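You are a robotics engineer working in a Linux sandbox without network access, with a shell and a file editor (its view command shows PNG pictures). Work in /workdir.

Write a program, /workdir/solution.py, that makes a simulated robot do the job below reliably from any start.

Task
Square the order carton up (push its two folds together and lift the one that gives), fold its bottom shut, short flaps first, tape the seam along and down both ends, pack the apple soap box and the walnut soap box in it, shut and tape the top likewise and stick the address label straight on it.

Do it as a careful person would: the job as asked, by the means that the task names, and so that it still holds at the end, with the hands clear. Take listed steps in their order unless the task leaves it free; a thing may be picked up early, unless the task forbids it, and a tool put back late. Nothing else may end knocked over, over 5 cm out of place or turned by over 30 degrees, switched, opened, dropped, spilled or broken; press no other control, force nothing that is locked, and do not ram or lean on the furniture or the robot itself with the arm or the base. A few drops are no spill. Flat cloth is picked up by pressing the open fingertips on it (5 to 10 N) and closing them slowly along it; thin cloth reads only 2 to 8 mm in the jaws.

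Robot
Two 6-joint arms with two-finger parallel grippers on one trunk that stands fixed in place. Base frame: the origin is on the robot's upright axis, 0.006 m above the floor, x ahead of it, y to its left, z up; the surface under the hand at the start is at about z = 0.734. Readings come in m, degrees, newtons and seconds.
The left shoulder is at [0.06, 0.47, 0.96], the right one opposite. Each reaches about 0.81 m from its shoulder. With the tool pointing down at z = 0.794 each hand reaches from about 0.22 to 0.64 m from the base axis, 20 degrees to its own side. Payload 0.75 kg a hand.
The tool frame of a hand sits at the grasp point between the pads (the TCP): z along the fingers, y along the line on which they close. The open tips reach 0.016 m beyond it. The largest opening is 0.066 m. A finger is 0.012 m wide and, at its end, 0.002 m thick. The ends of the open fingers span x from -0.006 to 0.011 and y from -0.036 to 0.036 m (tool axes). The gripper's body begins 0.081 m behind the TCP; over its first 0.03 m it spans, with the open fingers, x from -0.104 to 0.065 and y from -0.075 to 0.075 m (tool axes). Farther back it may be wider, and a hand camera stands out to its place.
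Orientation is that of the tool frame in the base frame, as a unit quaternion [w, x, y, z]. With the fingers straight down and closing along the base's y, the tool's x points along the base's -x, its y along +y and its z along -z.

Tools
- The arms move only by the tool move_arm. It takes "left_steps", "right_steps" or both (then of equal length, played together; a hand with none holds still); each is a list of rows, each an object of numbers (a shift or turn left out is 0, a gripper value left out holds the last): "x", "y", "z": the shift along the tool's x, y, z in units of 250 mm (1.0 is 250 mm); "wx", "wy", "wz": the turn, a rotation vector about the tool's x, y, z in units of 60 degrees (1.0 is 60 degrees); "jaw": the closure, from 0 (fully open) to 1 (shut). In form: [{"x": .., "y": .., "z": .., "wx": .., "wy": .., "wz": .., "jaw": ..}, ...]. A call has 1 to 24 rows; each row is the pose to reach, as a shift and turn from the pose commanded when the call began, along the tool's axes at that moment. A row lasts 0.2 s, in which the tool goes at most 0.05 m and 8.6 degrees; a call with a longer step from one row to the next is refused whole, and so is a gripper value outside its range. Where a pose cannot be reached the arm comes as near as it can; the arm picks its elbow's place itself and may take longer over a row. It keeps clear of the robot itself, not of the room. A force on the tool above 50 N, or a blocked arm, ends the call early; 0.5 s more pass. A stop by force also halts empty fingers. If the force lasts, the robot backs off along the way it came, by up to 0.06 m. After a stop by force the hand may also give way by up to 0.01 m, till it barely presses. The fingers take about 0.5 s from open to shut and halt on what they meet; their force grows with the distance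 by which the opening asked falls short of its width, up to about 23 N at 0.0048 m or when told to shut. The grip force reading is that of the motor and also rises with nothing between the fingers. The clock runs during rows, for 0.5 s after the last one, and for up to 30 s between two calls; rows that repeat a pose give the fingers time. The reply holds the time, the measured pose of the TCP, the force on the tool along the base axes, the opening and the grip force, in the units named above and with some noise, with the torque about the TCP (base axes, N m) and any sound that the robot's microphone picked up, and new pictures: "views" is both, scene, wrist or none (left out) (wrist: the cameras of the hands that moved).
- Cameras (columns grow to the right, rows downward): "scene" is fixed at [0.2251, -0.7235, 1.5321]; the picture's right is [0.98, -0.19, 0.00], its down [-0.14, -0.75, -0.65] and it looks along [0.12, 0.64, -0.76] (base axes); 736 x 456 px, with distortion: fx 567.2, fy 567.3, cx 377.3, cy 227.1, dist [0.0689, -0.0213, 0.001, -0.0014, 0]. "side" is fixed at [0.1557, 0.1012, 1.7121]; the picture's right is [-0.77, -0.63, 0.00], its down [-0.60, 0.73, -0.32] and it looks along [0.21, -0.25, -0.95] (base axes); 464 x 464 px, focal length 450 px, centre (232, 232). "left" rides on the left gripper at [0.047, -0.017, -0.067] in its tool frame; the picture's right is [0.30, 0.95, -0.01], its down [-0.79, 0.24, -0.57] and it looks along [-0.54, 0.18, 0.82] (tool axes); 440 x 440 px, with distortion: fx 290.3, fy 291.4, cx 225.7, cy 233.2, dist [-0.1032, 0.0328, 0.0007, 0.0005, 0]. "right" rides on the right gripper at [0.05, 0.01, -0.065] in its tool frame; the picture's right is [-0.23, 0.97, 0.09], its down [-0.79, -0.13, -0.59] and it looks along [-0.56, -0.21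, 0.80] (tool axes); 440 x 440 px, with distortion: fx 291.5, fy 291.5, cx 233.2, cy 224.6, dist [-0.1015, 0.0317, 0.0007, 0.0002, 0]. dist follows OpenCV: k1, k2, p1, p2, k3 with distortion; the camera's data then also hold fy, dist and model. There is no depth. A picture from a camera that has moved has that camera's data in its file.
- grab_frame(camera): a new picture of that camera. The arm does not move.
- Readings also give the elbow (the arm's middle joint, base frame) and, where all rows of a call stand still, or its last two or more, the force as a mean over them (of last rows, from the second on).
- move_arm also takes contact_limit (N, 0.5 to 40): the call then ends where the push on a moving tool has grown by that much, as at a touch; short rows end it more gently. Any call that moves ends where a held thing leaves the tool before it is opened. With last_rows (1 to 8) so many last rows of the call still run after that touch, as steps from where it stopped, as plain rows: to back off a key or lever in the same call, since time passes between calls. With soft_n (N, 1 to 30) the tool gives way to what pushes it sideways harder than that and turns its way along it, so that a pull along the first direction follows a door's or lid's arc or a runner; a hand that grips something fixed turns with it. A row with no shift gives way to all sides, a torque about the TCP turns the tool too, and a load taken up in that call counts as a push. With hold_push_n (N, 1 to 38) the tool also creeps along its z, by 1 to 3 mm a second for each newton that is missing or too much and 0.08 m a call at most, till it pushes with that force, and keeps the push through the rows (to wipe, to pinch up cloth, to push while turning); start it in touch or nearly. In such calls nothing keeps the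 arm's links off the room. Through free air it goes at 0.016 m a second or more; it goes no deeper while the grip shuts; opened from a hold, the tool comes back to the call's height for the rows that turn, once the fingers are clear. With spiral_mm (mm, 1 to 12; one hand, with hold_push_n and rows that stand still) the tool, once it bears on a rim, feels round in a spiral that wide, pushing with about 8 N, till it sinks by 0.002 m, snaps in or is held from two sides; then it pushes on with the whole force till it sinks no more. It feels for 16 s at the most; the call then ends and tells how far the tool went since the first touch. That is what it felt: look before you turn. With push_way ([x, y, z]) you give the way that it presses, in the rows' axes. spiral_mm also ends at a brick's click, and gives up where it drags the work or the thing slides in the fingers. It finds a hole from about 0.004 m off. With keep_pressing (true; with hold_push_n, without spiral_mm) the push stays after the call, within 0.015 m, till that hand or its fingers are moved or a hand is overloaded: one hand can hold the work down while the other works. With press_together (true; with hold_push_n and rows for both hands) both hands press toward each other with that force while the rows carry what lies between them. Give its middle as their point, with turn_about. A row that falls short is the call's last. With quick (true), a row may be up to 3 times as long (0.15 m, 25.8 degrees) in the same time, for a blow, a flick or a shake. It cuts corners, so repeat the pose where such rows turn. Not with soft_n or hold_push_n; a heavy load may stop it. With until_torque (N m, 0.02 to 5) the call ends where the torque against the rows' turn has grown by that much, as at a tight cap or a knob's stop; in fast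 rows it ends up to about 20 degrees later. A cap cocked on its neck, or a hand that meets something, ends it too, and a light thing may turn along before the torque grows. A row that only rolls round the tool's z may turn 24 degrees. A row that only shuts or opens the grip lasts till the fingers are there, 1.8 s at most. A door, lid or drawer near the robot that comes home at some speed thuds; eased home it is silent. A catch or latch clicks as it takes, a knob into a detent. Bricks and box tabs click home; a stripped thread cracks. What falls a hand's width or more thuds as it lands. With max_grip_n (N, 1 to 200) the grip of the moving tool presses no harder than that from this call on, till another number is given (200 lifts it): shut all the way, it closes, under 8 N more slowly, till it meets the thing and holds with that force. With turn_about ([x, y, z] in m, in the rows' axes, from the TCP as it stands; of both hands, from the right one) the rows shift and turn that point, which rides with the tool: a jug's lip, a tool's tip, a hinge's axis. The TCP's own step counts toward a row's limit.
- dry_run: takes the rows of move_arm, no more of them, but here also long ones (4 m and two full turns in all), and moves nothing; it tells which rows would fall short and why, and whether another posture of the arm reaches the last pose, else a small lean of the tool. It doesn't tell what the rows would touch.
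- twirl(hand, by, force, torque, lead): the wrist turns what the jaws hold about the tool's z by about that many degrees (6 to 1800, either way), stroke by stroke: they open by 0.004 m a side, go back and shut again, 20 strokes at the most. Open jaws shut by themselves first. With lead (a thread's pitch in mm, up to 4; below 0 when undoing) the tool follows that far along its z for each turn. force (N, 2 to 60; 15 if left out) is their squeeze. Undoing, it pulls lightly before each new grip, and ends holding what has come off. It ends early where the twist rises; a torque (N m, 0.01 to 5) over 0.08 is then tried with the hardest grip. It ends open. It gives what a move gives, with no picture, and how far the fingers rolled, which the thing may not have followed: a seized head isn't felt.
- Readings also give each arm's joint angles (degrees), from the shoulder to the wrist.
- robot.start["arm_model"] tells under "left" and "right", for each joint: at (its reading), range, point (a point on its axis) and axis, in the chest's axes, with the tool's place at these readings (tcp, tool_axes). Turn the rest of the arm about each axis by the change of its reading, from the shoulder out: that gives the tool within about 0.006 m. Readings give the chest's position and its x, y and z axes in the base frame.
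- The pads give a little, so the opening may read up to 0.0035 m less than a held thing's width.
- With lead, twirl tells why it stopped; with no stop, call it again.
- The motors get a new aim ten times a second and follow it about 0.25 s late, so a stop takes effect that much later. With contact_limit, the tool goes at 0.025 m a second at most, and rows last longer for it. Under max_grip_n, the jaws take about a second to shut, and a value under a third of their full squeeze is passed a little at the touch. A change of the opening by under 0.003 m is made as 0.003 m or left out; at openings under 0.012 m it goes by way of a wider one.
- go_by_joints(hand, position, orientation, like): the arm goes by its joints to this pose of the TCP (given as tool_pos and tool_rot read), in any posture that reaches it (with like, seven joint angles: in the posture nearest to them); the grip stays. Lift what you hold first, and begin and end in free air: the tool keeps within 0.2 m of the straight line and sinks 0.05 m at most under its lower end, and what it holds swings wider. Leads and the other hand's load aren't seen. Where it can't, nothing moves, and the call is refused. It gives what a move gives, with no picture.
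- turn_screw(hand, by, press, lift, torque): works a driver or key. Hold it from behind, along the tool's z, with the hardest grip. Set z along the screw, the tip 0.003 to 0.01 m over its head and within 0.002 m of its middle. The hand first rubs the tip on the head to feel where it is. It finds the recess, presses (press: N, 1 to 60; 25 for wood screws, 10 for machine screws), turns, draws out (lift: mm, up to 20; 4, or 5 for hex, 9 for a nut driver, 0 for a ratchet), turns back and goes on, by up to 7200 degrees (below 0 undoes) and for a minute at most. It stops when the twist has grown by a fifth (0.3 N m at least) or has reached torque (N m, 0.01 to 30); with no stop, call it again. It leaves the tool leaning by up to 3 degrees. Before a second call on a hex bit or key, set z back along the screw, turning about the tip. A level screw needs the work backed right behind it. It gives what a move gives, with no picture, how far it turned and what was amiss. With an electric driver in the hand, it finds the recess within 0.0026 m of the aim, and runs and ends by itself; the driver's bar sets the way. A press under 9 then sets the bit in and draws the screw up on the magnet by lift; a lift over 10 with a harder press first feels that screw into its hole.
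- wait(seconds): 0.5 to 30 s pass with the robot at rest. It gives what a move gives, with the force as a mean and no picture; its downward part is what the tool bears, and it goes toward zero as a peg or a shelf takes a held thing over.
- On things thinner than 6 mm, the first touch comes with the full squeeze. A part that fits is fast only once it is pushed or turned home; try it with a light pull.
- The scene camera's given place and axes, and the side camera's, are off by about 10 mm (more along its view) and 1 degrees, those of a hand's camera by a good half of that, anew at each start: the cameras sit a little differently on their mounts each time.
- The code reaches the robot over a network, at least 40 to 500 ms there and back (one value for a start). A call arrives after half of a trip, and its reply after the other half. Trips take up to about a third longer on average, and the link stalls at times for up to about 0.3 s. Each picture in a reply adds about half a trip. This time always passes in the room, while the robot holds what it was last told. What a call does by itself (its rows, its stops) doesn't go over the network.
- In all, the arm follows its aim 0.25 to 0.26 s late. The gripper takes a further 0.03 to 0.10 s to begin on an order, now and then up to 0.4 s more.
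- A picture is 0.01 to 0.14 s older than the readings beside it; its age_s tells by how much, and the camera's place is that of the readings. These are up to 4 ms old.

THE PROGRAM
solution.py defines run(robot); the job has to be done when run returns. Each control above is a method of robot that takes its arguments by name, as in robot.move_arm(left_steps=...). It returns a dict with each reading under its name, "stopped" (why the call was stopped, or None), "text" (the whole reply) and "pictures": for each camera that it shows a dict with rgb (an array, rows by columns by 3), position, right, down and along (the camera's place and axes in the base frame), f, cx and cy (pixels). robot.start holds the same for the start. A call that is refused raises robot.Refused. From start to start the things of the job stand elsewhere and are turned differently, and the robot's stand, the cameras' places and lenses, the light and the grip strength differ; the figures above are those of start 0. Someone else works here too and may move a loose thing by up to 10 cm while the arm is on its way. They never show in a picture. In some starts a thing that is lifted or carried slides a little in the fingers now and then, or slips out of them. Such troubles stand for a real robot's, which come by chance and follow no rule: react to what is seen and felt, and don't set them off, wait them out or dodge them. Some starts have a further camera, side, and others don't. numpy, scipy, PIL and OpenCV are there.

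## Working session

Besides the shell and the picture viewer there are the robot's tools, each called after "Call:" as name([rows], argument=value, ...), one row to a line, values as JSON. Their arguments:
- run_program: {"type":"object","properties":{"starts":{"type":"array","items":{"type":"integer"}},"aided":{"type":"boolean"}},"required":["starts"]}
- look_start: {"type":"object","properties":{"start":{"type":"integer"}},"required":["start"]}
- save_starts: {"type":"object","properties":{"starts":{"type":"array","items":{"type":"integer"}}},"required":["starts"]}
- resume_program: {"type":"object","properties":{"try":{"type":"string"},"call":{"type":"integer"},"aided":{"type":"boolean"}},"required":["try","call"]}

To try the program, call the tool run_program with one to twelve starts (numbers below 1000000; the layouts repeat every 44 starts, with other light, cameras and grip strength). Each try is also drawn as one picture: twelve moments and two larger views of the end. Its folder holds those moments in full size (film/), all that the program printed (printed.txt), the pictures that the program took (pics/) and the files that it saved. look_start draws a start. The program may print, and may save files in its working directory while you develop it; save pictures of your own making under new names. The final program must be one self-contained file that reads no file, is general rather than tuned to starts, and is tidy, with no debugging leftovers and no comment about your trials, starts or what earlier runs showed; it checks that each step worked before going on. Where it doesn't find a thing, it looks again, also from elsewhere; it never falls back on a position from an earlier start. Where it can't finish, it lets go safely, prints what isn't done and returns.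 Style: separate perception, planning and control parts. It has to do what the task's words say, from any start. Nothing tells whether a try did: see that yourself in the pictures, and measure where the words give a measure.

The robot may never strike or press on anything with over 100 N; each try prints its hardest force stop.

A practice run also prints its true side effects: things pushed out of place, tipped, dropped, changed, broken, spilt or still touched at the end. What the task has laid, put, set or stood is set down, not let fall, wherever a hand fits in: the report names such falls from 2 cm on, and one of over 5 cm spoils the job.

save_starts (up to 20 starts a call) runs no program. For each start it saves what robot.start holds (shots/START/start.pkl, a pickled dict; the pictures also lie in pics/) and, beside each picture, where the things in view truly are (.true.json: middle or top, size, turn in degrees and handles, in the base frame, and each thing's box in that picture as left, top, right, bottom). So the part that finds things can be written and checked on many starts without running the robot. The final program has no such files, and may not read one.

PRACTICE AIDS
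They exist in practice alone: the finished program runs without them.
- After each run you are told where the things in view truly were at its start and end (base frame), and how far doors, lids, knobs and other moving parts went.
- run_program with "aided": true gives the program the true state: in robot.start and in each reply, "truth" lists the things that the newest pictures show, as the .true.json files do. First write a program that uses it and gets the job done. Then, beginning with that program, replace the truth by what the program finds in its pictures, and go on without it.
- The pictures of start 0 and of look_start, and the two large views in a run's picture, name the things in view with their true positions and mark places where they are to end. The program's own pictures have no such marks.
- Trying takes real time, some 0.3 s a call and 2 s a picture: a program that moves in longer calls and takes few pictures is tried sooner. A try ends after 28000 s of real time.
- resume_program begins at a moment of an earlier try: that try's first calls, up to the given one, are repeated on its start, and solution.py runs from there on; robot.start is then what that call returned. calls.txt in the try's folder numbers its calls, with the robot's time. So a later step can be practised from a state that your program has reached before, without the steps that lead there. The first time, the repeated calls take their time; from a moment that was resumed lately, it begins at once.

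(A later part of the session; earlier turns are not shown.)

```bash
cd /workdir && ls && cat build.sh && wc -l src/*.py && cat src/80_job.py src/90_run.py
```

```text
__pycache__
build.sh
dev
pics
runs
shots
solution.py
src
start0
#!/bin/bash
# build.sh final | build.sh [LAST step count] [RESUME ck path] [experiment file]
cd /workdir
if [ "$1" = final ]; then cat src/*.py | grep -v '#D$' > solution.py; else
cat src/*.py dev/harness.py dev/why.py > solution.py
echo "LAST = ${1:-99}; RESUME = '/workdir/${2}'" >> solution.py
[ -n "$3" ] && cat "$3" >> solution.py
[ -n "$2" ] && python -c "
import pickle,sys
exec(open('/workdir/solution.py').read())
for f in sorted(glob.glob(RESUME.replace('@','*'))): n,k,j=pickle.load(open(f,'rb')); print(f.split('/')[-2],'resume at call',n,'step',k,'clock',j.arms.reading['clock'])"
fi
python -m py_compile solution.py && wc -l solution.py
   178 src/10_geometry.py
   104 src/20_robot.py
   233 src/30_vision.py
   219 src/40_things.py
   308 src/50_perception.py
   280 src/60_planning.py
   138 src/65_skills.py
   281 src/66_skills2.py
   210 src/68_places.py
   200 src/70_control.py
   251 src/80_job.py
   404 src/85_steps.py
    21 src/90_run.py
  2827 total


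# ======================================================================================
# The job
# ======================================================================================

TABLE_GUESS = 0.737
SEARCHES = {  # where on the table to search: the thing at the middle of that area, its half size, turns and step
    "carton": (LyingCarton(0.39, -0.13, -90, TABLE_GUESS), (0.22, 0.3), (42, 3.5), 0.012),
    "leaflet": (Leaflet(0.75, -0.15, -90, TABLE_GUESS), (0.2, 0.4), (40, 4), 0.012),
    "feeder": (Feeder(0.5, 0.15, -90, TABLE_GUESS), (0.27, 0.4), (64, 8), 0.009),
    "gun": (Gun(0.46, -0.55, 10, TABLE_GUESS), (0.22, 0.22), (77, 7), 0.009),
    **{name: (Soap(0.45, 0.1, 0, TABLE_GUESS).changed(tint=tint), (0.3, 0.45), (84, 12), 0.007) for name, tint in Soap.tints.items()}}


class Worker:
    """Looking and reaching, as all steps of the job use them."""

    def __init__(self, robot):
        self.robot, self.things, self.views = robot, {}, []
        self.carried = {}  # for a hand: the name of a thing, how it lay, and the hand's pose on it
        self.calibration = Calibration(robot.start["pictures"])
        self.fixed = [name for name in self.calibration.cameras if name not in HANDS]
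        self.arms = Arms(robot, self.calibration.arms)
        self.planner = Planner(self.arms, self.things)
        self.mounts = {hand: inverse(self.arms.read_pose(hand)) @ self.view(hand, robot.start).given for hand in HANDS}
        eyes = [self.view(camera, robot.start).eye for camera in self.fixed]
        self.rest = {hand: resting_posture(hand, eyes) for hand in HANDS}

    def view(self, camera, reply=None, margin=0.008):
        picture = (reply or self.robot.grab_frame(camera=camera))["pictures"][camera]
        joints, gaps = ({hand: read(hand) for hand in HANDS} for read in (self.arms.joints, self.arms.opening))
        return self.calibration.prepare(View(camera, picture, joints, gaps), margin)

    def look(self, *hands, margin=0.008):
        return [self.view(camera, margin=margin) for camera in (*self.fixed, *hands)]

    def go(self, hand, q, gap=None):
        gap = self.arms.gap[hand] if gap is None else gap
        if abs(q - self.arms.goal[hand]).max() > 0.002 or gap != self.arms.gap[hand]:
            laden = len(self.arms.load[hand].half) > 0
            path, room = self.planner.route(hand, q, np.maximum((self.arms.gap[hand], gap), laden * self.arms.opening(hand)))
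            self.arms.travel(hand, path, gap, np.clip((room[1:] + room[:-1]) / 0.06, 0.4, 0.6 if laden else 1.0))

    def approach(self, motion):
        """Bring the hands to where a motion begins, the one whose place is free first."""
        moves = list(zip(motion.hands, (q[0] for q in motion.q), motion.keys[0].gap))
        moves.sort(key=lambda move: -self.arms.models[move[0]].boxes(*move[1:]).clearance(self.arms.boxes(OTHER[move[0]])))
        for move in moves:
            self.go(*move)

    def park(self, *hands):
        for hand in hands:
            if abs(self.rest[hand] - self.arms.goal[hand]).max() > 0.01:
                self.go(hand, self.rest[hand])
                self.arms.restate(hand)

    def look_at(self, hand, target, distances=(0.25, 0.4), slant=0.4, way=-UP):
        poses = self.planner.viewpoints(hand, self.mounts[hand], target, distances, slant, 250, way)
        self.approach(self.planner.choose("look there", poses, margin=0.03))
        return self.view(hand)

    def search(self, name, views):
        thing, half, turns, step = SEARCHES[name]
        table = self.things["carton"].table if self.things else TABLE_GUESS
        return locate(turned(thing.changed(table=table), *turns), views, half, step, 5)

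    def showing(self, name, views):
        """The views, less the parts in which other things stand in front of this one."""
        others = sum((thing.solids() for other, thing in self.things.items() if other != name), Boxes())
        return [view.past(others, self.things[name].solids().corners().mean((0, 1))) for view in views]

    def in_place(self, name, *hands):
        """Do the cameras, from where they are, show a thing about where it is expected?"""
        views = self.showing(name, self.look(*hands))
        found = follow(self.things[name], views, 0)
        return convincing(found, views) or apart(found, self.things[name]) < 0.014 and agreement(found, views)[0] > CHANCE

    def track(self, name, *hands, **expected):
        """Find a thing where it is expected, else round about, else from other places. Gives it as it is now."""
        thing = self.things[name] = self.things[name].changed(**expected)
        self.views = self.look(*hands)
        for wide in (0, 1, 1, 2, 2):
            views = self.showing(name, self.views)
            found = follow(thing, views, wide)
            CMP(name, found, views)  #D
            if convincing(found, views):
                self.things[name] = found
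                return found
            if wide:
                free = [hand for hand in HANDS if self.arms.free(hand)]
                if not free:
                    break
                hand = min(free, key=lambda hand: np.linalg.norm(Arm(hand).shoulder - thing.place) - 0.2 * (hand in hands))
                self.park(*set(free) - {hand})
                close = self.look_at(hand, thing.solids().corners().mean((0, 1)), (0.3, 0.45))
                self.park(hand)
                self.views = [close] + self.look()
        raise Trouble(f"the {name} is not to be seen")

    def track_after(self, name, motion, **expected):
        """Find a thing where a motion should have left it."""
        T = motion.keys[-1].work.T[0] @ inverse(motion.keys[0].work.T[0]) @ self.things[name].T
        return self.track(name, *motion.hands, x=T[0, 3], y=T[1, 3], yaw=azimuth(T[:3, 0]), **expected)

    def notice_changes(self):
        """Has a loose thing gone from its place to another one that the last views show?"""
        moved = False
        for name in {*LOOSE, "feeder"} & set(self.things):
            thing, views = self.things[name], self.showing(name, self.views)
            if not convincing(thing, views):
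                found = follow(thing, views, 1)
                better = agreement(found, views)[0] > 0.6 and evidence(found, views) > evidence(thing, views) + 12
                if better and convincing(found, views) and apart(found, thing) > 0.012:
                    D("moved!", name); CMP(name, found, views)  #D
                    self.things[name], moved = found, True
        return moved

    def reach(self, purpose, name, make, **choices):
        """Choose a motion on a thing and go to its start. Look again from there, and start anew if anything has moved."""
        for _ in range(4):
            before = self.things[name]
            motion = self.planner.choose(purpose, self.planner.options(name, before, make, **choices), [name])
            D(purpose, {k: v for k, v in motion.choice.items() if np.isscalar(v) or k == 'styles'}, motion.cost)  #D
            self.approach(motion)
            if apart(before, self.track(name, *filter(self.arms.free, motion.hands))) < 0.01 and not self.notice_changes():
                self.approach(motion)  # a hand may have gone to look
                motion = next(alternatives(make, self.things[name], **only(motion.choice)))
                self.arms.start(motion)
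                return motion
        raise Trouble(f"the {name} doesn't stay where it is")

    def holds(self, hand, thing):
        return abs(self.arms.opening(hand) + 0.001 - thing.breadth) < 0.006

    def take_hold(self, hand, name):
        self.arms.grip(hand, self.things[name].squeeze)
        if not self.holds(hand, self.things[name]):
            raise Trouble(f"the {name} is not between the fingers")

    def take(self, name, **skill):
        motion = self.reach(f"take the {name}", name, **skill)
        hand, thing = motion.hands[0], self.things[name]
        self.arms.play(motion, 0)
        self.arms.true_up([hand])
        self.take_hold(hand, name)
        self.carried[hand] = name, self.things.pop(name), motion.grip
        self.arms.carry(hand, thing.solids().at(inverse(thing.T @ motion.grip)), thing.weight)
        self.arms.play(motion, 1)

    def put_back(self, hand):
        """Lay what the hand carries where it lay, or else find where it has fallen."""
        name, thing, grip = self.carried[hand]
        if self.holds(hand, thing):
            ways = alternatives(laying, thing=close_to(thing), hand=[hand], grip=[grip])
            motion = self.planner.choose(f"put the {name} back", ways, margin=0)
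            self.approach(motion)
            self.arms.true_up([hand])
            self.arms.play(motion, 0)
            self.things[name] = motion.choice["thing"]
        else:
            motion, below = None, self.arms.pose(hand) @ inverse(grip)
            self.things[name] = thing.changed(x=below[0, 3], y=below[1, 3], yaw=azimuth(below[:3, 0]))
        del self.carried[hand]
        self.arms.release(hand, thing.gap)
        if motion:
            self.arms.play(motion, 1)

    def withdraw(self):
        """Stop pushing, let go of what is not being carried, and draw the hands back from whatever they touch."""
        with suppress(Trouble):  # a stop ends the push as well
            self.arms.play(self.arms.here(HANDS).to(force=0, rows=4))
        for hand in HANDS:
            if self.arms.free(hand) and self.arms.opening(hand) > self.arms.gap[hand] + 0.003:
                self.arms.release(hand, min(self.arms.opening(hand) + 0.02, OPEN))
            if self.arms.boxes(hand).clearance(self.planner.obstacles([hand])) < 0.015:
                self.arms.play(self.planner.retreat(hand))

    def let_go(self):
        """From whatever the hands were doing, put down what they carry and bring them clear."""
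        self.withdraw()
        self.park(*set(HANDS) - set(self.carried))
        for hand in list(self.carried):
            self.put_back(hand)
            self.park(hand)

    def calibration_views(self, hand, carton, count=7):
        """Pictures of the flat carton from postures that differ as much as they can."""
        postures = np.zeros((0, 6))
        for farthest, slant in ((0.45, 0.6), (0.55, 0.8), (0.62, 0.9), (0.7, 0.9)):
            if len(postures) < 30:
                poses = self.planner.viewpoints(hand, self.mounts[hand], carton.middle[:3, 3], (farthest - 0.17, farthest), slant, 400)
                q = np.reshape([motion.q[0][0] for motion in self.planner.feasible(poses, margin=0.05)], (-1, 6))
                postures = np.vstack([postures, q[(headroom(q) > 10) & (abs(q[:, 3]) < 1.7) & (abs(q[:, 4]) > 0.25)]])
        chosen = [postures[0]]
        for _ in range(count):
            chosen.append(postures[np.linalg.norm((postures[:, None] - chosen) * [2, 2, 2, 1, 1.5, 0.6], axis=2).min(1).argmax()])
        views = []
        for q in sorted(chosen[1:], key=lambda q: q[5]):
            self.go(hand, q)
            views.append(self.view(hand, margin=0.025))
        self.park(hand)
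        return views

    def calibrate(self):
        """Find the errors of the arms' and cameras' readings, and the table's height, from the flat carton."""
        self.things.clear()
        first = self.search("carton", [self.view(self.fixed[0], self.robot.start, 0.025)])
        self.things.update(carton=first, unexplored=Unexplored(0, 0, 0, TABLE_GUESS))
        for hand in HANDS:
            self.arms.restate(hand)
        self.park(*HANDS)
        for enough in (0.72, 0.62, 0.5):
            views = self.look(margin=0.025)
            finds = [refine(first, views[:1])] + [self.search("carton", [view]) for view in views]
            carton = max(finds, key=lambda find: max(evidence(find, [view]) for view in views) * resemblance(find, views))
            for hand in HANDS:
                views += self.calibration_views(hand, carton)
            carton = self.calibration.begin(carton, views, self.mounts)
            CMP("carton", carton, views)  #D
            if all(agreement(carton, [view for view in views if view.name == hand])[0] > enough for hand in HANDS):
                self.things["carton"] = self.calibration.balance(carton, views)
                return views
            self.calibration.adopt(0 * self.calibration.x)
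            first = carton
        raise Trouble("the flat carton is not to be found")

    def survey(self):
        """Find all the things and the table's edge, and refine the calibration on them."""
        earlier = self.calibrate()
        views, missing, table = self.look(), list(SEARCHES)[1:], self.things["carton"].table
        for scatter in (0, 0.1, 0.1):
            for hand, spots in (("left", ((0.42, 0.28), (0.42, 0.05))), ("right", ((0.46, -0.53),))):
                spots = self.planner.random.uniform(-scatter, scatter, 2) + spots
                views += [self.look_at(hand, np.array([x, y, table]), (0.4, 0.48), 0.25) for x, y in spots]
                self.park(hand)
            for name in list(missing):
                thing = self.search(name, views)
                CMP(name, thing, views)  #D
                if convincing(thing, views):
                    self.things[name] = thing
                    missing.remove(name)
            if not missing:
                break
        if set(missing) - {"leaflet"}:
            raise Trouble("not to be found: " + ", ".join(missing))
        del self.things["unexplored"]
        things = self.calibration.improve(list(self.things.values()), earlier + views, (3, 2, 1.5, 1))
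        self.things.update(zip(list(self.things), things))
        self.planner.table_edge = table_edge(things, earlier + views)
        D("edge", self.planner.table_edge[:2, [0, 3]].ravel())  #D


def run(robot):
    job = Job(robot)

    def succeeds(*actions):
        try:
            for action in actions:
                action()
        except Exception as trouble:  # whatever has gone wrong, the hands must end up clear
            D(traceback.format_exc())  #D
            print("Trouble:", trouble)
            return False
        return True

    for k, (_, step) in enumerate(job.steps()):
        if not succeeds(step) and not any(succeeds(job.recover, step) for _ in range(5)):
            succeeds(job.let_go) or succeeds(job.withdraw)
            print("Not done:", "; ".join(words for words, _ in job.steps()[k:]))
            return
    print("The carton is packed, taped and labelled.")
```

```bash
cd /workdir && cat src/85_steps.py
```

```text
class Job(Worker):
    """The steps of the job. Each looks, plans, acts and checks what came of it."""

    gun_home = held = None  # where the tape gun lay at first, and how it sits in the hand
    pinch = None  # how the fingers sit on the label
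    raised = -0.001  # how much higher than its cut edge the flat carton is pushed
    nudged = False  # the feeder is pushed once at most, so that it stays about where it stood

    def steps(self):
        return [("find the things", self.survey),
                ("make room", self.make_room),
                ("square the carton up", self.square),
                ("stand it bottom up", self.stand_up),
                ("fold the bottom's short flaps", partial(self.fold, SHORT)),
                ("shut and tape the bottom", self.shut),
                ("turn the carton over", self.turn_over),
                ("pack the apple soap box", partial(self.pack, "apple", -1)),
                ("pack the walnut soap box", partial(self.pack, "walnut", 1)),
                ("fold the top's short flaps", partial(self.fold, SHORT)),
                ("shut and tape the top", self.shut),
                ("lay the label on the carton", self.lay_label),
                ("press the label on", self.press_label),
                ("leave the tape gun as it lay", self.restore_gun)]

    def recover(self):
        """After a step has gone wrong: bring the hands clear, see anew how everything stands, and tidy up."""
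        self.let_go()
        if self.planner.table_edge is not None:
            self.things["carton"] = with_flaps_found(self.track("carton"), SHORT + LONG, self.views)
            for name in set(self.things) - {"carton", "leaflet"}:
                if name in Soap.tints and self.things["carton"].below and self.packed(name):
                    del self.things[name]
                else:
                    with suppress(Trouble):  # it is looked for again when it is needed
                        self.track(name)
            self.tidy()

    def shift(self, name, plan):
        """Push, drag or carry a thing as planned."""
        self.park(*set(HANDS) - set(plan.hands))
        motion, hand = self.reach(f"move the {name}", name, plan.make, **only(plan.choice)), plan.hands[0]
        if name == "gun":
            self.gun_home = self.gun_home or self.things["gun"]
        self.arms.play(motion, 0)
        self.arms.true_up(plan.hands)
        if plan.make is moving:
            self.take_hold(hand, name)
        self.arms.play(motion, 1)
        ST(*plan.hands)  #D
        if plan.make is moving:
            self.arms.release(hand, motion.keys[-1].gap[0])
        else:
            self.arms.catch_up(plan.hands)
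            ST(*plan.hands)  #D
        self.arms.play(motion, 2)
        self.track_after(name, motion)

    def tidy(self, *motions):
        """Put the loose things where they are to hand, and out of the way of the work and of these motions."""
        zones = [self.planner.swept(motion) for motion in motions]
        for _ in range(8):
            name, plan = next(((name, plan) for name, plan in tidying_plans(self.planner, zones) if plan), (None, None))
            if not plan:
                break
            self.shift(name, plan)
        D("astray", [name for name in LOOSE if name in self.things and not well_placed(self.planner, name, self.things[name], zones, 0.01)].__repr__())  #D
        self.park(*HANDS)

    def nudge_feeder(self):
        plan = not self.nudged and nudging_plan(self.planner, self.things["feeder"])
        if plan:
            self.nudged = True
            self.shift("feeder", plan)

    def make_room(self):
        for _ in range(6):
            motions = squaring_plan(self.planner.without(*LOOSE), self.things["carton"])
            D("plan", [m.cost for m in motions], motions[-1].keys[0].work.T[0, :2, 3], azimuth(motions[-1].keys[0].work.T[0, :3, 0]))  #D
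            self.tidy(*motions)
            if not self.planner.best(motions[:1], ("carton", *HANDS)):  # something could not be put out of the way
                motions = squaring_plan(self.planner, self.things["carton"])
            if motions[0].make is squaring:
                return self.nudge_feeder()
            self.shift("carton", motions[0])
        raise Trouble("the flat carton doesn't get to where it can be squared up")

    def square(self):
        for _ in range(6):
            carton = self.things["carton"]
            if carton.corner > 66:
                return
            flat = carton.corner < 10
            if flat and not self.planner.best_on("carton", carton, **SQUARING):
                self.make_room()
            motion = self.reach("square the carton up", "carton", raised=[self.raised if flat else -0.005], **SQUARING)
            self.arms.play(motion, 0)
            self.arms.true_up(HANDS, 0.0008)
            self.arms.play(motion, 1)
            wider = self.arms.spread()
            D("-- wider", wider); ST(); self.look(); TR()  #D
            if flat and not -0.009 < wider < 0.013:  # the pad has slid over the carton, or has lifted all of it
                self.raised = max(self.raised + (0.001 if wider > 0 else -0.0015), -0.005)
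                if wider > 0:
                    self.arms.play(motion, 1, back=True)
                outward = np.outer([-0.02, 0.02], carton.T[:3, 0])
                self.arms.play(self.arms.here(HANDS).to(force=0, rows=3).by(outward, step=0.007).by(0.05 * UP))
                self.track("carton", *HANDS, corner=10)
                continue
            self.arms.play(motion, 2)
            self.arms.wait(6)
            D("-- over"); ST(); self.look(); TR()  #D
            self.arms.play(motion, 3)
            self.track_after("carton", motion, corner=80)
            TR(); CK("sq%d" % _)  #D
        raise Trouble("the carton doesn't stay open")

    def turn_carton(self, station, after, way):
        goal = station.find(self.planner, self.things["carton"], after, way)
        motion = self.reach("turn the carton", "carton", goal=[goal], **way)
        for phase in range(4):
            self.arms.play(motion, phase)
            D("  spread", self.arms.spread())  #D
            if self.arms.spread() < -0.02:
                raise Trouble("the carton is not between the hands")
        self.arms.play(motion, 4)
        self.things["carton"] = goal
        self.track("carton", *HANDS)

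    def bring(self, station):
        for _ in range(4):
            carton = self.things["carton"]
            if station.cost(self.planner, carton) < np.inf:
                return
            if carton.flaps[list(SHORT)].min() < 45:  # there is no room for the hands above the ends
                self.turn_carton(station, carton, CARRYING)
                continue
            goal = station.find(self.planner, carton, carton, SLIDING)
            self.shift("carton", self.planner.best_on("carton", carton, goal=[goal], **SLIDING))
            D("slid", goal.place[:2], goal.yaw, "err", (self.things["carton"].place - goal.place)[:2] * 1e3, self.things["carton"].yaw - goal.yaw)  #D
        raise Trouble("the carton doesn't get to where it is needed")

    def stand_up(self):
        if isinstance(self.things["carton"], LyingCarton):
            for _ in range(3):
                carton = self.things["carton"]
                plan = not can_stand_up(self.planner, carton) and shoving_plan(self.planner, carton)
                if not plan:
                    break
                self.shift("carton", plan)
            self.turn_carton(FOLDING_STATION, carton.erect(), STANDING_UP)

    def turn_over(self):
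        if not self.things["carton"].below:
            self.bring(FLIPPING_STATION)
            self.turn_carton(PACKING_STATION, flipped(self.things["carton"]), dict(LIFTING, turn=(180, -180)))

    def hard_enough(self, motion):
        """A folding motion that has begun, with as much force as the creases turn out to need."""
        hard, choice = 1.0, motion.choice
        while self.arms.spread(2) > 0.006 + 0.002 * len(choice["flaps"]):
            hard += 0.3
            if hard > 2:
                self.arms.play(motion, 0, 1, back=True)
                raise Trouble("a flap doesn't give")
            motion = folding(self.things["carton"], hard=hard, **choice)
            self.arms.play(motion.end_of(1))
            D("  harder", hard, self.arms.spread(2))  #D
        return motion

    def come_loose(self, motion):
        """A fingertip can catch in a flap and lift the carton; pressing that flap far in again levers it out."""
        for _ in range(2):
            if self.in_place("carton", *HANDS):
                return
            D("! come loose")  #D
            self.arms.play(motion, 3, back=True)
            self.arms.play(motion.end_of(2))
            self.arms.play(motion, 3)

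    def fold(self, flaps):
        """Fold the short flaps in together, or the long ones in turn."""
        station, rest, enough = (FOLDING_STATION, 90, 81) if flaps == SHORT else (SHUTTING_STATION, 54, 42)
        for _ in range(6):
            standing = tuple(flap for flap in flaps if self.things["carton"].flaps[flap] < enough)[:1 + (flaps == SHORT)]
            if not standing:
                return
            self.bring(station)
            motion = self.reach("fold the flaps", "carton", **FOLDING[standing])
            self.arms.play(motion, 0)
            self.arms.true_up(HANDS)
            self.arms.play(motion, 1)
            ST(); self.look(); TR(); D("  spread", self.arms.spread())  #D
            motion = self.hard_enough(motion)
            self.arms.play(motion, 2)
            self.arms.wait(4)
            ST(); self.look(); TR()  #D
            self.arms.play(motion, 3)
            self.things["carton"] = self.things["carton"].folded(standing, rest)
            if standing == SHORT:
                self.come_loose(motion)
            self.things["carton"] = with_flaps_found(self.track("carton", *HANDS), flaps, self.views)
            D("flaps", self.things["carton"].flaps); TR()  #D
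        raise Trouble("the flaps don't stay folded")

    def measure_gun(self):
        """The left hand looks how the tape gun sits in the right one."""
        held, ahead = self.held.changed(tool=self.arms.pose("right")), seam_of(self.things["carton"])[1]
        for _ in range(3):
            views = [self.look_at("left", apply(held.T, Gun.roll), (0.25, 0.34), 0.15,
                                  unit(-ahead - 0.75 * held.T[:3, 2] - 0.7 * UP))] + self.look()
            found = max((refine(other, views, (9, 6, 4, 2, 1.3, 1), y=0.005, aside=0.003)
                         for other in turned(held.moved((0, 0), 14), 21, 7)),
                        key=lambda other: evidence(other, views))
            D("held", found.x, found.y, found.yaw, found.aside, [np.round(agreement(found, [v]), 2) for v in views], resemblance(found, views)); DRAW("held", views, found)  #D
            if "red tape gun" in PX.fresh: D("  true middle", (apply(inverse(found.T), PX.truth["red tape gun"]["centre"]) * 1e3 - 29 * UP).round())  #D
            if convincing(found, views):
                self.held = found.changed(tool=np.eye(4), x=found.x - 0.003)  # it creeps out of the fingers a little
                self.arms.load["right"] = self.held.solids()
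                return
        raise Trouble("the tape gun doesn't sit right in the hand")

    def stroke(self, *without):
        strokes = alternatives(carton=[self.things["carton"]], held=[self.held], pull=[1.2], **TAPING)
        return self.planner.choose("tape the seam", strokes, ["carton", *without], margin=0)

    def restore_gun(self):
        for _ in range(3):
            gun = self.things["gun"]
            if np.linalg.norm(gun.place - self.gun_home.place) < 0.032 and abs(wrap(gun.yaw - self.gun_home.yaw)) < 20:
                return self.park("right")
            plan = moving_plan(self.planner, "gun", close_to(self.gun_home))
            if plan:
                self.shift("gun", plan)
        raise Trouble("the tape gun doesn't get back to its place")

    def stick(self, stroke):
        """Begin the taping stroke, and again with more force, till the tape is heard to unwind."""
        for firm in (5.5, 6.3, 7.0):
            stroke.choice["firm"], self.arms.heard = firm, ""
            motion = taping(**stroke.choice)
            self.arms.start(motion)
            self.arms.play(motion, 0)
            if "rip" in self.arms.heard:
                return
        raise Trouble("the tape doesn't stick")

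    def roll(self, stroke, *phases):
        """Play phases of the taping stroke. Where the roller falls behind, give it more room at an edge, or else pull harder."""
        for phase in phases:
            self.arms.heard, caught = "", False
            for attempt in range(5):
                motion = taping(**stroke.choice)
                keys = [key for key in motion.keys if key.phase == phase]
                self.arms.play(motion if not attempt or phase == 4 and caught else motion.end_of(phase), phase)
                before, wanted, now = (apply(T @ inverse(self.held.grip), Gun.roller)
                                       for T in (keys[-2].T[0], keys[-1].T[0], self.arms.pose("right")))
                behind = (wanted - now) @ unit(wanted - before)
                top, a = seam_of(self.things["carton"]); D("  roller", phase, (np.array([a, UP, np.cross(UP, a)]) @ (now - top) * 1e3).round(), "behind", behind, "pull", stroke.choice["pull"])  #D
                if behind < 0.005:
                    break
                caught = behind > {1: 0.008, 2: np.inf, 3: 0.008, 4: 0.03}[phase]
                self.held.x -= 0.004 * caught
                stroke.choice["pull"] += 0.3 if caught else min(100 * behind, 1.5)
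            else:
                raise Trouble("the tape gun's roller doesn't get on")
            at_first, snapped, _ = self.arms.heard.partition("snap")
            if "rip" not in at_first or snapped and phase in (2, 3):
                raise Trouble("the tape doesn't run off in one piece")

    def tape(self):
        """With the gun at the far end, the left hand shuts the flaps; it makes way when the tape holds them."""
        self.approach(self.stroke())
        self.arms.true_up(["right"])
        self.measure_gun()
        astride = self.reach("hold the flaps down", "carton", **HOLDING_ASTRIDE)
        self.arms.play(astride, 0)
        self.things["carton"] = self.things["carton"].folded()
        carton = self.track("carton", "left")
        stroke = self.stroke("left")
        beside = self.planner.keeping_clear(self.planner.swept(stroke, work=False))
        aside = beside.choose("hold the carton", alternatives(carton=[carton], **HOLDING_ASIDE), ["carton", "right"], margin=0)
        self.stick(stroke)
        self.roll(stroke, 1, 2)
        self.look("left"); TR()  #D
        self.arms.play(astride, 1)
        self.approach(aside)
        self.arms.true_up(["left"])
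        self.arms.play(aside, 0)
        self.roll(stroke, 3, 4)
        self.things["carton"] = carton.folded().changed(strips=carton.strips + 1)
        self.arms.play(stroke, 5)
        self.arms.play(stroke, 6)
        self.arms.play(aside, 1)

    def sees_tape(self, hand):
        """The hand looks, from up to three places, whether the tape runs down the end wall on its side."""
        carton = self.things["carton"]
        wall = carton.walls()[wall_for(hand, carton, SHORT)]
        seen = any(shows_tape(wall, self.look_at(hand, apply(wall, 0.02 * UP), (0.16, 0.3), 0.25, unit(wall[:3, 1] - 0.8 * UP)))
                   for _ in range(3))
        self.park(hand)
        return seen

    def is_taped(self):
        """Where the pictures leave a doubt, it takes a second strip that is heard to run off in one piece."""
        strips = self.things["carton"].strips
        return strips > 1 or strips and all(map(self.sees_tape, HANDS))

    def shut(self):
        while not self.is_taped():
            self.fold(LONG)
            self.bring(TAPING_STATION)
            self.park("left")
            CK("long%d" % STEP[0])  #D
            self.take("gun", **TAKING_GUN)
            _, gun, grip = self.carried["right"]
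            self.gun_home, self.held = self.gun_home or gun, HeldGun(np.degrees(np.arcsin(grip[0, 2])))
            self.tape()
            self.let_go()
            self.track("gun")

    def packed(self, name):
        """Look into the carton from above: does this soap box lie in it?"""
        carton = self.things["carton"]
        return lies_in(carton, Soap.tints[name], self.look_at("left", carton.place, (0.3, 0.36), 0.04))

    def pack(self, name, slot):
        if name not in self.things:
            return
        self.bring(PACKING_STATION)
        self.park("right")
        self.take(name, **TAKING_SOAP)
        self.look("left")  #D
        motion = self.reach("reach into the carton", "carton", hand=["left"], slot=[slot], **PACKING)
        self.arms.play(motion, 0)
        ST("left"); self.look("left"); TR()  #D
        soap = self.carried.pop("left")[1]
        self.arms.release("left")
        self.arms.play(motion, 1)
        if not self.packed(name):
            self.things[name] = soap
            raise Trouble(f"the {name} soap box is not in the carton")

    def take_label(self):
        self.track("carton")
        self.bring(LABEL_STATION)
        self.park("right")
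        motion = self.reach("take the label", "feeder", **TAKING_LABEL)
        self.arms.play(motion, 0)
        self.arms.true_up(["left"])
        self.arms.grip("left")
        self.arms.play(motion, 1)
        self.pinch = label_grip(motion.choice["swing"], motion.choice["roll"])
        self.arms.carry("left", Label.local_solids.at(inverse(self.pinch) @ about(0 * X, X, -SAG) @ pose(Label.length / 2 * Y)), 0)

    def measure_label(self, bend):
        """The right hand looks how the label sits in the left one, which holds it at this slope."""
        tool = self.arms.pose("left")
        T = self.arms.load["left"].at(tool).T[0]
        expected = Label(*T[:2, 3], azimuth(T[:3, 0]), T[2, 3]).changed(slope=bend + SAG)
        variants = [variant.changed(droop=droop) for variant in turned(expected, 24, 4) for droop in spread(8, 8)]
        for _ in range(3):
            views = [self.look_at("right", T[:3, 3], (0.2, 0.3), 0.15, unit(-T[:3, 2] - UP))] + self.look()
            label = locate(variants, views, (0.02, 0.02), 0.005, table=0.005, slope=6, droop=6)
            CMP("label", label, views)  #D
            if resemblance(label, views) > 0.4:
                self.pinch = inverse(label.changed(droop=0).T @ pose(-Label.length / 2 * Y, rotation(X, label.slope - bend))) @ tool
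                return
        self.arms.release("left")
        raise Trouble("the label is not in the hand")

    def lay_label(self):
        """The right hand holds the label's far end down while the left fingers come off its glue."""
        if self.arms.free("left"):
            self.take_label()
        choice = self.reach("lay the label on the carton", "carton", grip=[self.pinch], **LAYING_LABEL).choice
        self.measure_label(choice["bend"])
        carton = self.track("carton", "right")
        motion = laying_label(carton, **dict(choice, grip=self.pinch))
        self.arms.start(motion)
        self.arms.play(motion, 0)
        spots = [(0.045 * choice["way"], 0.04), (0.025 * choice["way"], 0.04)]
        presses = alternatives(carton=[carton], hand=["right"], spots=[spots], **PRESSING)
        press = self.planner.choose("hold the label down", presses, ["carton"])
        self.approach(press)
        self.arms.play(press, 0)
        self.arms.carry("left", Boxes(), 0)
        self.arms.play(motion, 1)
        self.arms.play(press, 1)

    def press_label(self):
        self.park("left")
        spots = [(way * along, gap) for way, gap in ((1, 0.018), (-1, 0.052)) for along in spread(0.048, 0.016)]
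        self.arms.play(self.reach("press the label on", "carton", hand=["right"], spots=[spots], **PRESSING))
        top, ahead = seam_of(self.things["carton"])
        self.look_at("right", top, (0.24, 0.3), 0.1)
        carton = self.track("carton", "right")
        label = follow(Label(*top[:2], carton.yaw + 90, top[2]), self.views, wide=0)
        CMP("label", label, self.views)  #D
        self.park("right")
        if not convincing(label, self.views) or abs(wrap(label.yaw - carton.yaw, 90)) > 6:
            raise Trouble("the label doesn't lie straight on the carton")
```

```bash
cd /workdir && cat src/60_planning.py
```

```text
# ======================================================================================
# Planning: motions, the choice among them, and ways through free air
# ======================================================================================

JOINT_COST = np.array([1.0, 1.0, 1.0, 0.6, 0.7, 0.6])
ROOM_WALLS = Boxes.spanning((0.82, 1, -1.2, 1, 0.5, 2), (-0.5, 1, 0.6, 0.8, 0.5, 2))


def joint_distance(q, other):
    return np.linalg.norm((q - other) * JOINT_COST, axis=-1)


def headroom(q):
    """How many degrees the joints are from their limits and the arm from full stretch."""
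    room = np.minimum((q - LIMITS[:, 0]).min(-1), (LIMITS[:, 1] - q).min(-1))
    return np.nan_to_num(np.minimum(np.degrees(room), np.degrees(q[..., 2]) - 24), nan=-99)


def resting_posture(hand, eyes):
    """How an arm is folded away, so that it hides little of the working space from cameras at these places."""
    space = np.array(list(product(np.arange(0.26, 0.54, 0.04), np.arange(-0.3, 0.16, 0.04), (0.74, 0.85, 0.96))))
    postures = [np.radians([waist, -62, 150, 0, 55, 0]) for waist in ((-25, -50, -75) if hand == "right" else [0])]
    return min(postures, key=lambda q: sum(hidden(space, eye, Arm(hand).boxes(q, OPEN)).mean() for eye in eyes) + 0.1 * abs(q[0]))


class Motion:
    """What one hand or both are to do, as a series of keys in one or more phases.

    A key holds, for each hand, its pose T, its opening and the force with which it pushes; the pace at which the key
    is approached (step and turn for a row, least number of rows); and work, the thing that is handled, as boxes.
    """

    def __init__(self, hands, T, gap, work=Boxes(), force=0.0, cost=0.0):
        self.hands = (hands,) if isinstance(hands, str) else tuple(hands)
        self.keys, self.phase, self.cost, self.breadth = [], 0, cost, 0.0
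        self.q, self.make, self.choice, self.grip, self.load, self.around = None, None, None, None, {}, Boxes()
        self.to(T, gap, force, work)

    def to(self, T=None, gap=None, force=None, work=None, step=0.02, turn=6, rows=1, carry=False):
        """Go on to a further key; what is left out stays as it was. With carry, the work moves with the first hand."""
        count, last = len(self.hands), self.keys[-1] if self.keys else None
        T = last.T if T is None else np.reshape(T, (count, 4, 4))
        gap = last.gap if gap is None else np.broadcast_to(gap, count)
        force = last.force if force is None else np.broadcast_to(force, (count, 3))
        work = last.work if work is None else work
        way = steps(last.T, T, 0.04, 20) if last else [T]
        for part, poses in zip(np.arange(1, len(way) + 1) / len(way), way):
            self.keys.append(SimpleNamespace(
                T=poses, gap=gap, force=force if part == 1 else last.force + part * (force - last.force), phase=self.phase,
                work=work.at(poses[0] @ inverse(last.T[0])) if carry else work, step=step, turn=turn, rows=rows))
        return self

    def by(self, shift, **how):
        return self.to(shifted(self.keys[-1].T, shift), **how)

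    def then(self):
        """Begin the next phase."""
        self.phase += 1
        return self

    def end_of(self, phase):
        """A motion that goes straight to where this phase ends."""
        other = copy.copy(self)
        other.keys = [key for key in self.keys if key.phase == phase][-1:]
        return other

    def series(self, name):
        return np.array([getattr(key, name) for key in self.keys])

    def gaps(self):
        """The openings, which are no narrower than what is held."""
        return np.maximum(self.series("gap"), self.breadth)

    def work(self):
        return Boxes(np.array([key.work.T for key in self.keys]), self.keys[0].work.half)


def alternatives(make, *things, **choices):
    """The motions that make gives for these things, for every combination of the choices."""
    for values in product(*choices.values()):
        choice = dict(zip(choices, values))
        motion = make(*things, **choice)
        if motion:
            motion.make, motion.choice = make, choice
            yield motion


def only(choice):
    """A choice that has been made, in the form of choices."""
    return {name: [value] for name, value in choice.items()}


def path_over(nodes, free):
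    """A free path from the first posture to the second by way of the others, whose links are checked only when needed."""
    def line(i, j):
        return np.linspace(nodes[i], nodes[j], int(np.degrees(np.linalg.norm(nodes[j] - nodes[i])) / 3) + 2)

    @lru_cache(None)
    def linked(i, j):
        return free(line(i, j)).all()

    cost = (((nodes[:, None] - nodes) * JOINT_COST) ** 2).sum(2) + 0.01
    for _ in range(150):
        onward, way = shortest_path(cost, "D", indices=1, return_predecessors=True)[1], [0]
        if onward[0] < 0:
            break
        while way[-1] != 1 and linked(way[-1], onward[way[-1]]):
            way.append(onward[way[-1]])
        if way[-1] == 1:
            path, i = [nodes[:1]], 0
            while i != 1:
                j = next(j for j in way[::-1] if linked(i, j))
                path, i = path + [line(i, j)[1:]], j
            return np.vstack(path)
        cost[way[-1], onward[way[-1]]] = cost[onward[way[-1]], way[-1]] = np.inf
    return None


class Planner:
    """Chooses among motions, and finds ways to them, that keep the arms clear of the room, the things and each other."""

    def __init__(self, arms, things):
        self.arms, self.things = arms, things
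        self.random = np.random.default_rng(0)
        self.table_edge = None

    def on_table(self, points):
        """How far all the points lie inside the table's edge."""
        return apply(inverse(self.table_edge), points)[..., 0].min()

    def furniture(self, without=()):
        return sum((thing.solids() for name, thing in self.things.items() if name not in without), STAND + ROOM_WALLS)

    def obstacles(self, moving, without=()):
        table = Boxes.spanning((0, 1, -1.2, 1, 0.5, self.things["carton"].table))
        return sum((self.arms.boxes(hand) for hand in HANDS if hand not in (*moving, *without)), self.furniture(without) + table)

    def postures(self, motion):
        """Choose how each wrist is bent. Gives the cost of that, which is infinite where the arm can't follow."""
        T, total = motion.series("T"), 0.0
        motion.q = []
        for k, hand in enumerate(motion.hands):
            both = [self.arms.models[hand].backward(T[:, k], flipped) for flipped in (False, True)]
            costs = [np.inf, np.inf]
            for flipped, q in enumerate(both):
                room, jump = headroom(q).min(), abs(np.diff(q, axis=0)).max(initial=0)
                if room > 3 and jump < 0.9:
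                    travel = joint_distance(q[0], self.arms.goal[hand])
                    failures = sum(joint_distance(q, at).min() < 0.3 for arm, at in self.arms.stuck if arm == hand)
                    costs[flipped] = 0.05 * max(15 - room, 0) + max(jump - 0.5, 0) + 0.15 * travel + failures
            flipped = int(costs[1] < costs[0])
            motion.q.append(both[flipped])
            total += min(costs)
        return total

    def tightness(self, motion, obstacles, furniture, margin):
        """The cost of the narrow places on a motion, which is infinite where it would hit something."""
        gaps, count = motion.gaps(), len(motion.hands)
        work, load = motion.work(), {**self.arms.load, **motion.load}
        whole, bodies = ([self.arms.models[hand].boxes(motion.q[k], gaps[:, k], tips, load[hand] if tips or not len(work.half) else Boxes())
                          for k, hand in enumerate(motion.hands)] for tips in (True, False))
        room = min(min(bodies[k].clearance(obstacles).min(), whole[k].clearance(furniture + motion.around).min()) for k in range(count))
        if count == 2 and room > margin:
            room = min(room, whole[0].clearance(whole[1]).min() - 0.005)
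        if room < margin:
            return np.inf
        near = min(body.clearance(work, 0.02).min() for body in bodies)
        swept = work.clearance(furniture, 0.03)
        if near < 0 or swept.min() < min(0.008, swept[0] - 0.002):
            return np.inf
        return 40 * max(margin + 0.025 - room, 0) + 60 * max(0.012 - near, 0) + 40 * (0.03 - swept.min())

    def feasible(self, motions, without=(), margin=0.005, only_better=False):
        """The motions that can be done, with their costs completed; the things named don't count as obstacles."""
        obstacles = {hands: self.obstacles(hands, without) for hands in (HANDS[:1], HANDS[1:], HANDS)}
        furniture, best = self.furniture(without), np.inf
        for motion in sorted(motions, key=lambda motion: motion.cost):
            if motion.cost < best:
                motion.cost += self.postures(motion)
            if motion.cost < best:
                motion.cost += self.tightness(motion, obstacles[motion.hands], furniture, margin)
            if motion.cost < best:
                best = motion.cost if only_better else best
                yield motion

    def options(self, name, thing, make, **choices):
        """The alternatives of a motion. Where each hand has its styles, only the best of either hand are paired."""
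        if isinstance(choices.get("styles", [{}])[0], dict):
            yield from alternatives(make, thing, **choices)
            return
        styles = choices.pop("styles")
        for values in product(*choices.values()):
            choice, best = {key: [value] for key, value in zip(choices, values)}, []
            for hand in HANDS:
                alone = alternatives(make, thing, styles=[{hand: style} for style in styles] * all(best), **choice)
                best.append([motion.choice["styles"] for motion in sorted(self.feasible(alone, (name, *HANDS)), key=lambda m: m.cost)[:4]])
            yield from alternatives(make, thing, styles=[{**left, **right} for left, right in product(*best)], **choice)

    def best(self, motions, without=(), margin=0.005):
        return min(self.feasible(motions, without, margin, only_better=True), key=lambda motion: motion.cost, default=None)

    def best_on(self, name, thing, margin=0.005, **skill):
        """The best motion on a thing, if there is one, given that a hand that isn't needed is out of the way."""
        return self.best(self.options(name, thing, **skill), (name, *HANDS), margin)

    def choose(self, purpose, motions, without=(), margin=0.005):
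        motion = self.best(motions, without, margin)
        if not motion:
            raise Trouble("no way to " + purpose)
        return motion

    def swept(self, motion, work=True):
        """The space that arms and work take up, key by key."""
        arms = zip(motion.hands, motion.q, motion.gaps().T)
        return sum((self.arms.models[hand].boxes(q, gap, load=motion.load.get(hand, Boxes())) for hand, q, gap in arms),
                   motion.work() if work else Boxes())

    def given(self, **things):
        """A planner for which these things are there, or are so."""
        other = copy.copy(self)
        other.things = dict(self.things, **things)
        return other

    def without(self, *names):
        other = copy.copy(self)
        other.things = {name: thing for name, thing in self.things.items() if name not in names}
        return other

    def keeping_clear(self, zone):
        """A planner that also avoids a swept space."""
        boxes = Boxes(zone.T.reshape(-1, 4, 4), np.tile(zone.half, (len(zone.T), 1)))
        return self.given(zone=Thing(0, 0, 0, 0).changed(local_solids=boxes))

    def route(self, hand, goal, gaps):
        """A path in joint space, and the room along it; halfway, the jaws go from the first opening to the second.

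        It is straight if that is free, or else leads over a random road map, with less margin if need be. From a narrow
        place at either end it has to gain room at a steady rate.
        """
        model, obstacles = self.arms.models[hand], self.obstacles([hand])
        ends = np.array([self.arms.goal[hand], goal])

        def room(q):
            away = joint_distance(q[:, None], ends)
            gap = np.where(away.min(1) < 0.25, gaps[away.argmin(1)], gaps.max())
            return model.boxes(q, gap, load=self.arms.load[hand]).clearance(obstacles)

        def free(q):
            return room(q) >= np.minimum(margin, (room_at_ends - 0.003 + gain * joint_distance(q[:, None], ends)).min(1))

        room_at_ends = room(ends)
        for count, margin, gain in ((0, 0.035, 0.07), (200, 0.035, 0.07), (500, 0.025, 0.04), (800, 0.015, 0.015)):
            along = np.clip(self.random.uniform(-0.5, 1.5, (count, 1)) + self.random.normal(0, 0.2, (count, 6)), 0, 1)
            aside = self.random.normal([0, -0.6, -0.1, 0, 0, 0], [0.5, 0.3, 0.35, 0.4, 0.5, 0.3], (count, 6)) * (0.8 + count / 700)
            lifts = pose(self.random.normal(UP, 0.5, (count // 6, 3)) * self.random.uniform(0.02, 0.3, (count // 6, 1)))
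            nodes = np.vstack([ends[0] + (goal - ends[0]) * along + self.random.uniform(0, 1, (count, 1)) * aside,
                               *(model.backward(lifts @ model.forward(q), q[4] < -model.offsets[4]) for q in ends)])
            nodes = np.vstack([ends, nodes[headroom(nodes) > 4]])
            path = path_over(nodes[free(nodes)], free)
            if path is not None:
                return path, room(path)
        raise Trouble(f"no free way for the {hand} arm")

    def retreat(self, hand):
        """A short, straight motion that gains the hand as much room as it can."""
        T, model = self.arms.target(hand), self.arms.models[hand]
        ways = unit([-T[:3, 2], *product((-1, 0, 1), (-1, 0, 1), (0.2, 1, 3))])
        q = model.backward(shifted(T, np.multiply.outer((0.01, 0.03, 0.06), ways)), self.arms.flipped(hand))
        room = model.boxes(np.nan_to_num(q), self.arms.opening(hand), load=self.arms.load[hand]).clearance(self.obstacles([hand]))
        gains = np.where(headroom(q) > 0, room, -1).sum(0) + 0.005 * ways[:, 2]
        return self.arms.here(hand).by(0.06 * ways[gains.argmax()], step=0.008)

    def viewpoints(self, hand, mount, target, distances, slant=0.5, count=150, way=-UP):
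        """Poses from which the hand's camera looks at the target, past its fingers and roughly this way."""
        for _ in range(count):
            sight = unit(self.random.normal(0, slant, 3) * [1, 1, 0] + way)
            camera = pose(target - sight * self.random.uniform(*distances), axes(sight, heading(self.random.uniform(0, 360))))
            yield Motion(hand, camera @ pose(R=spin(0, -0.15)) @ inverse(mount), OPEN, cost=0.6 * np.linalg.norm(sight - way) / slant)
```

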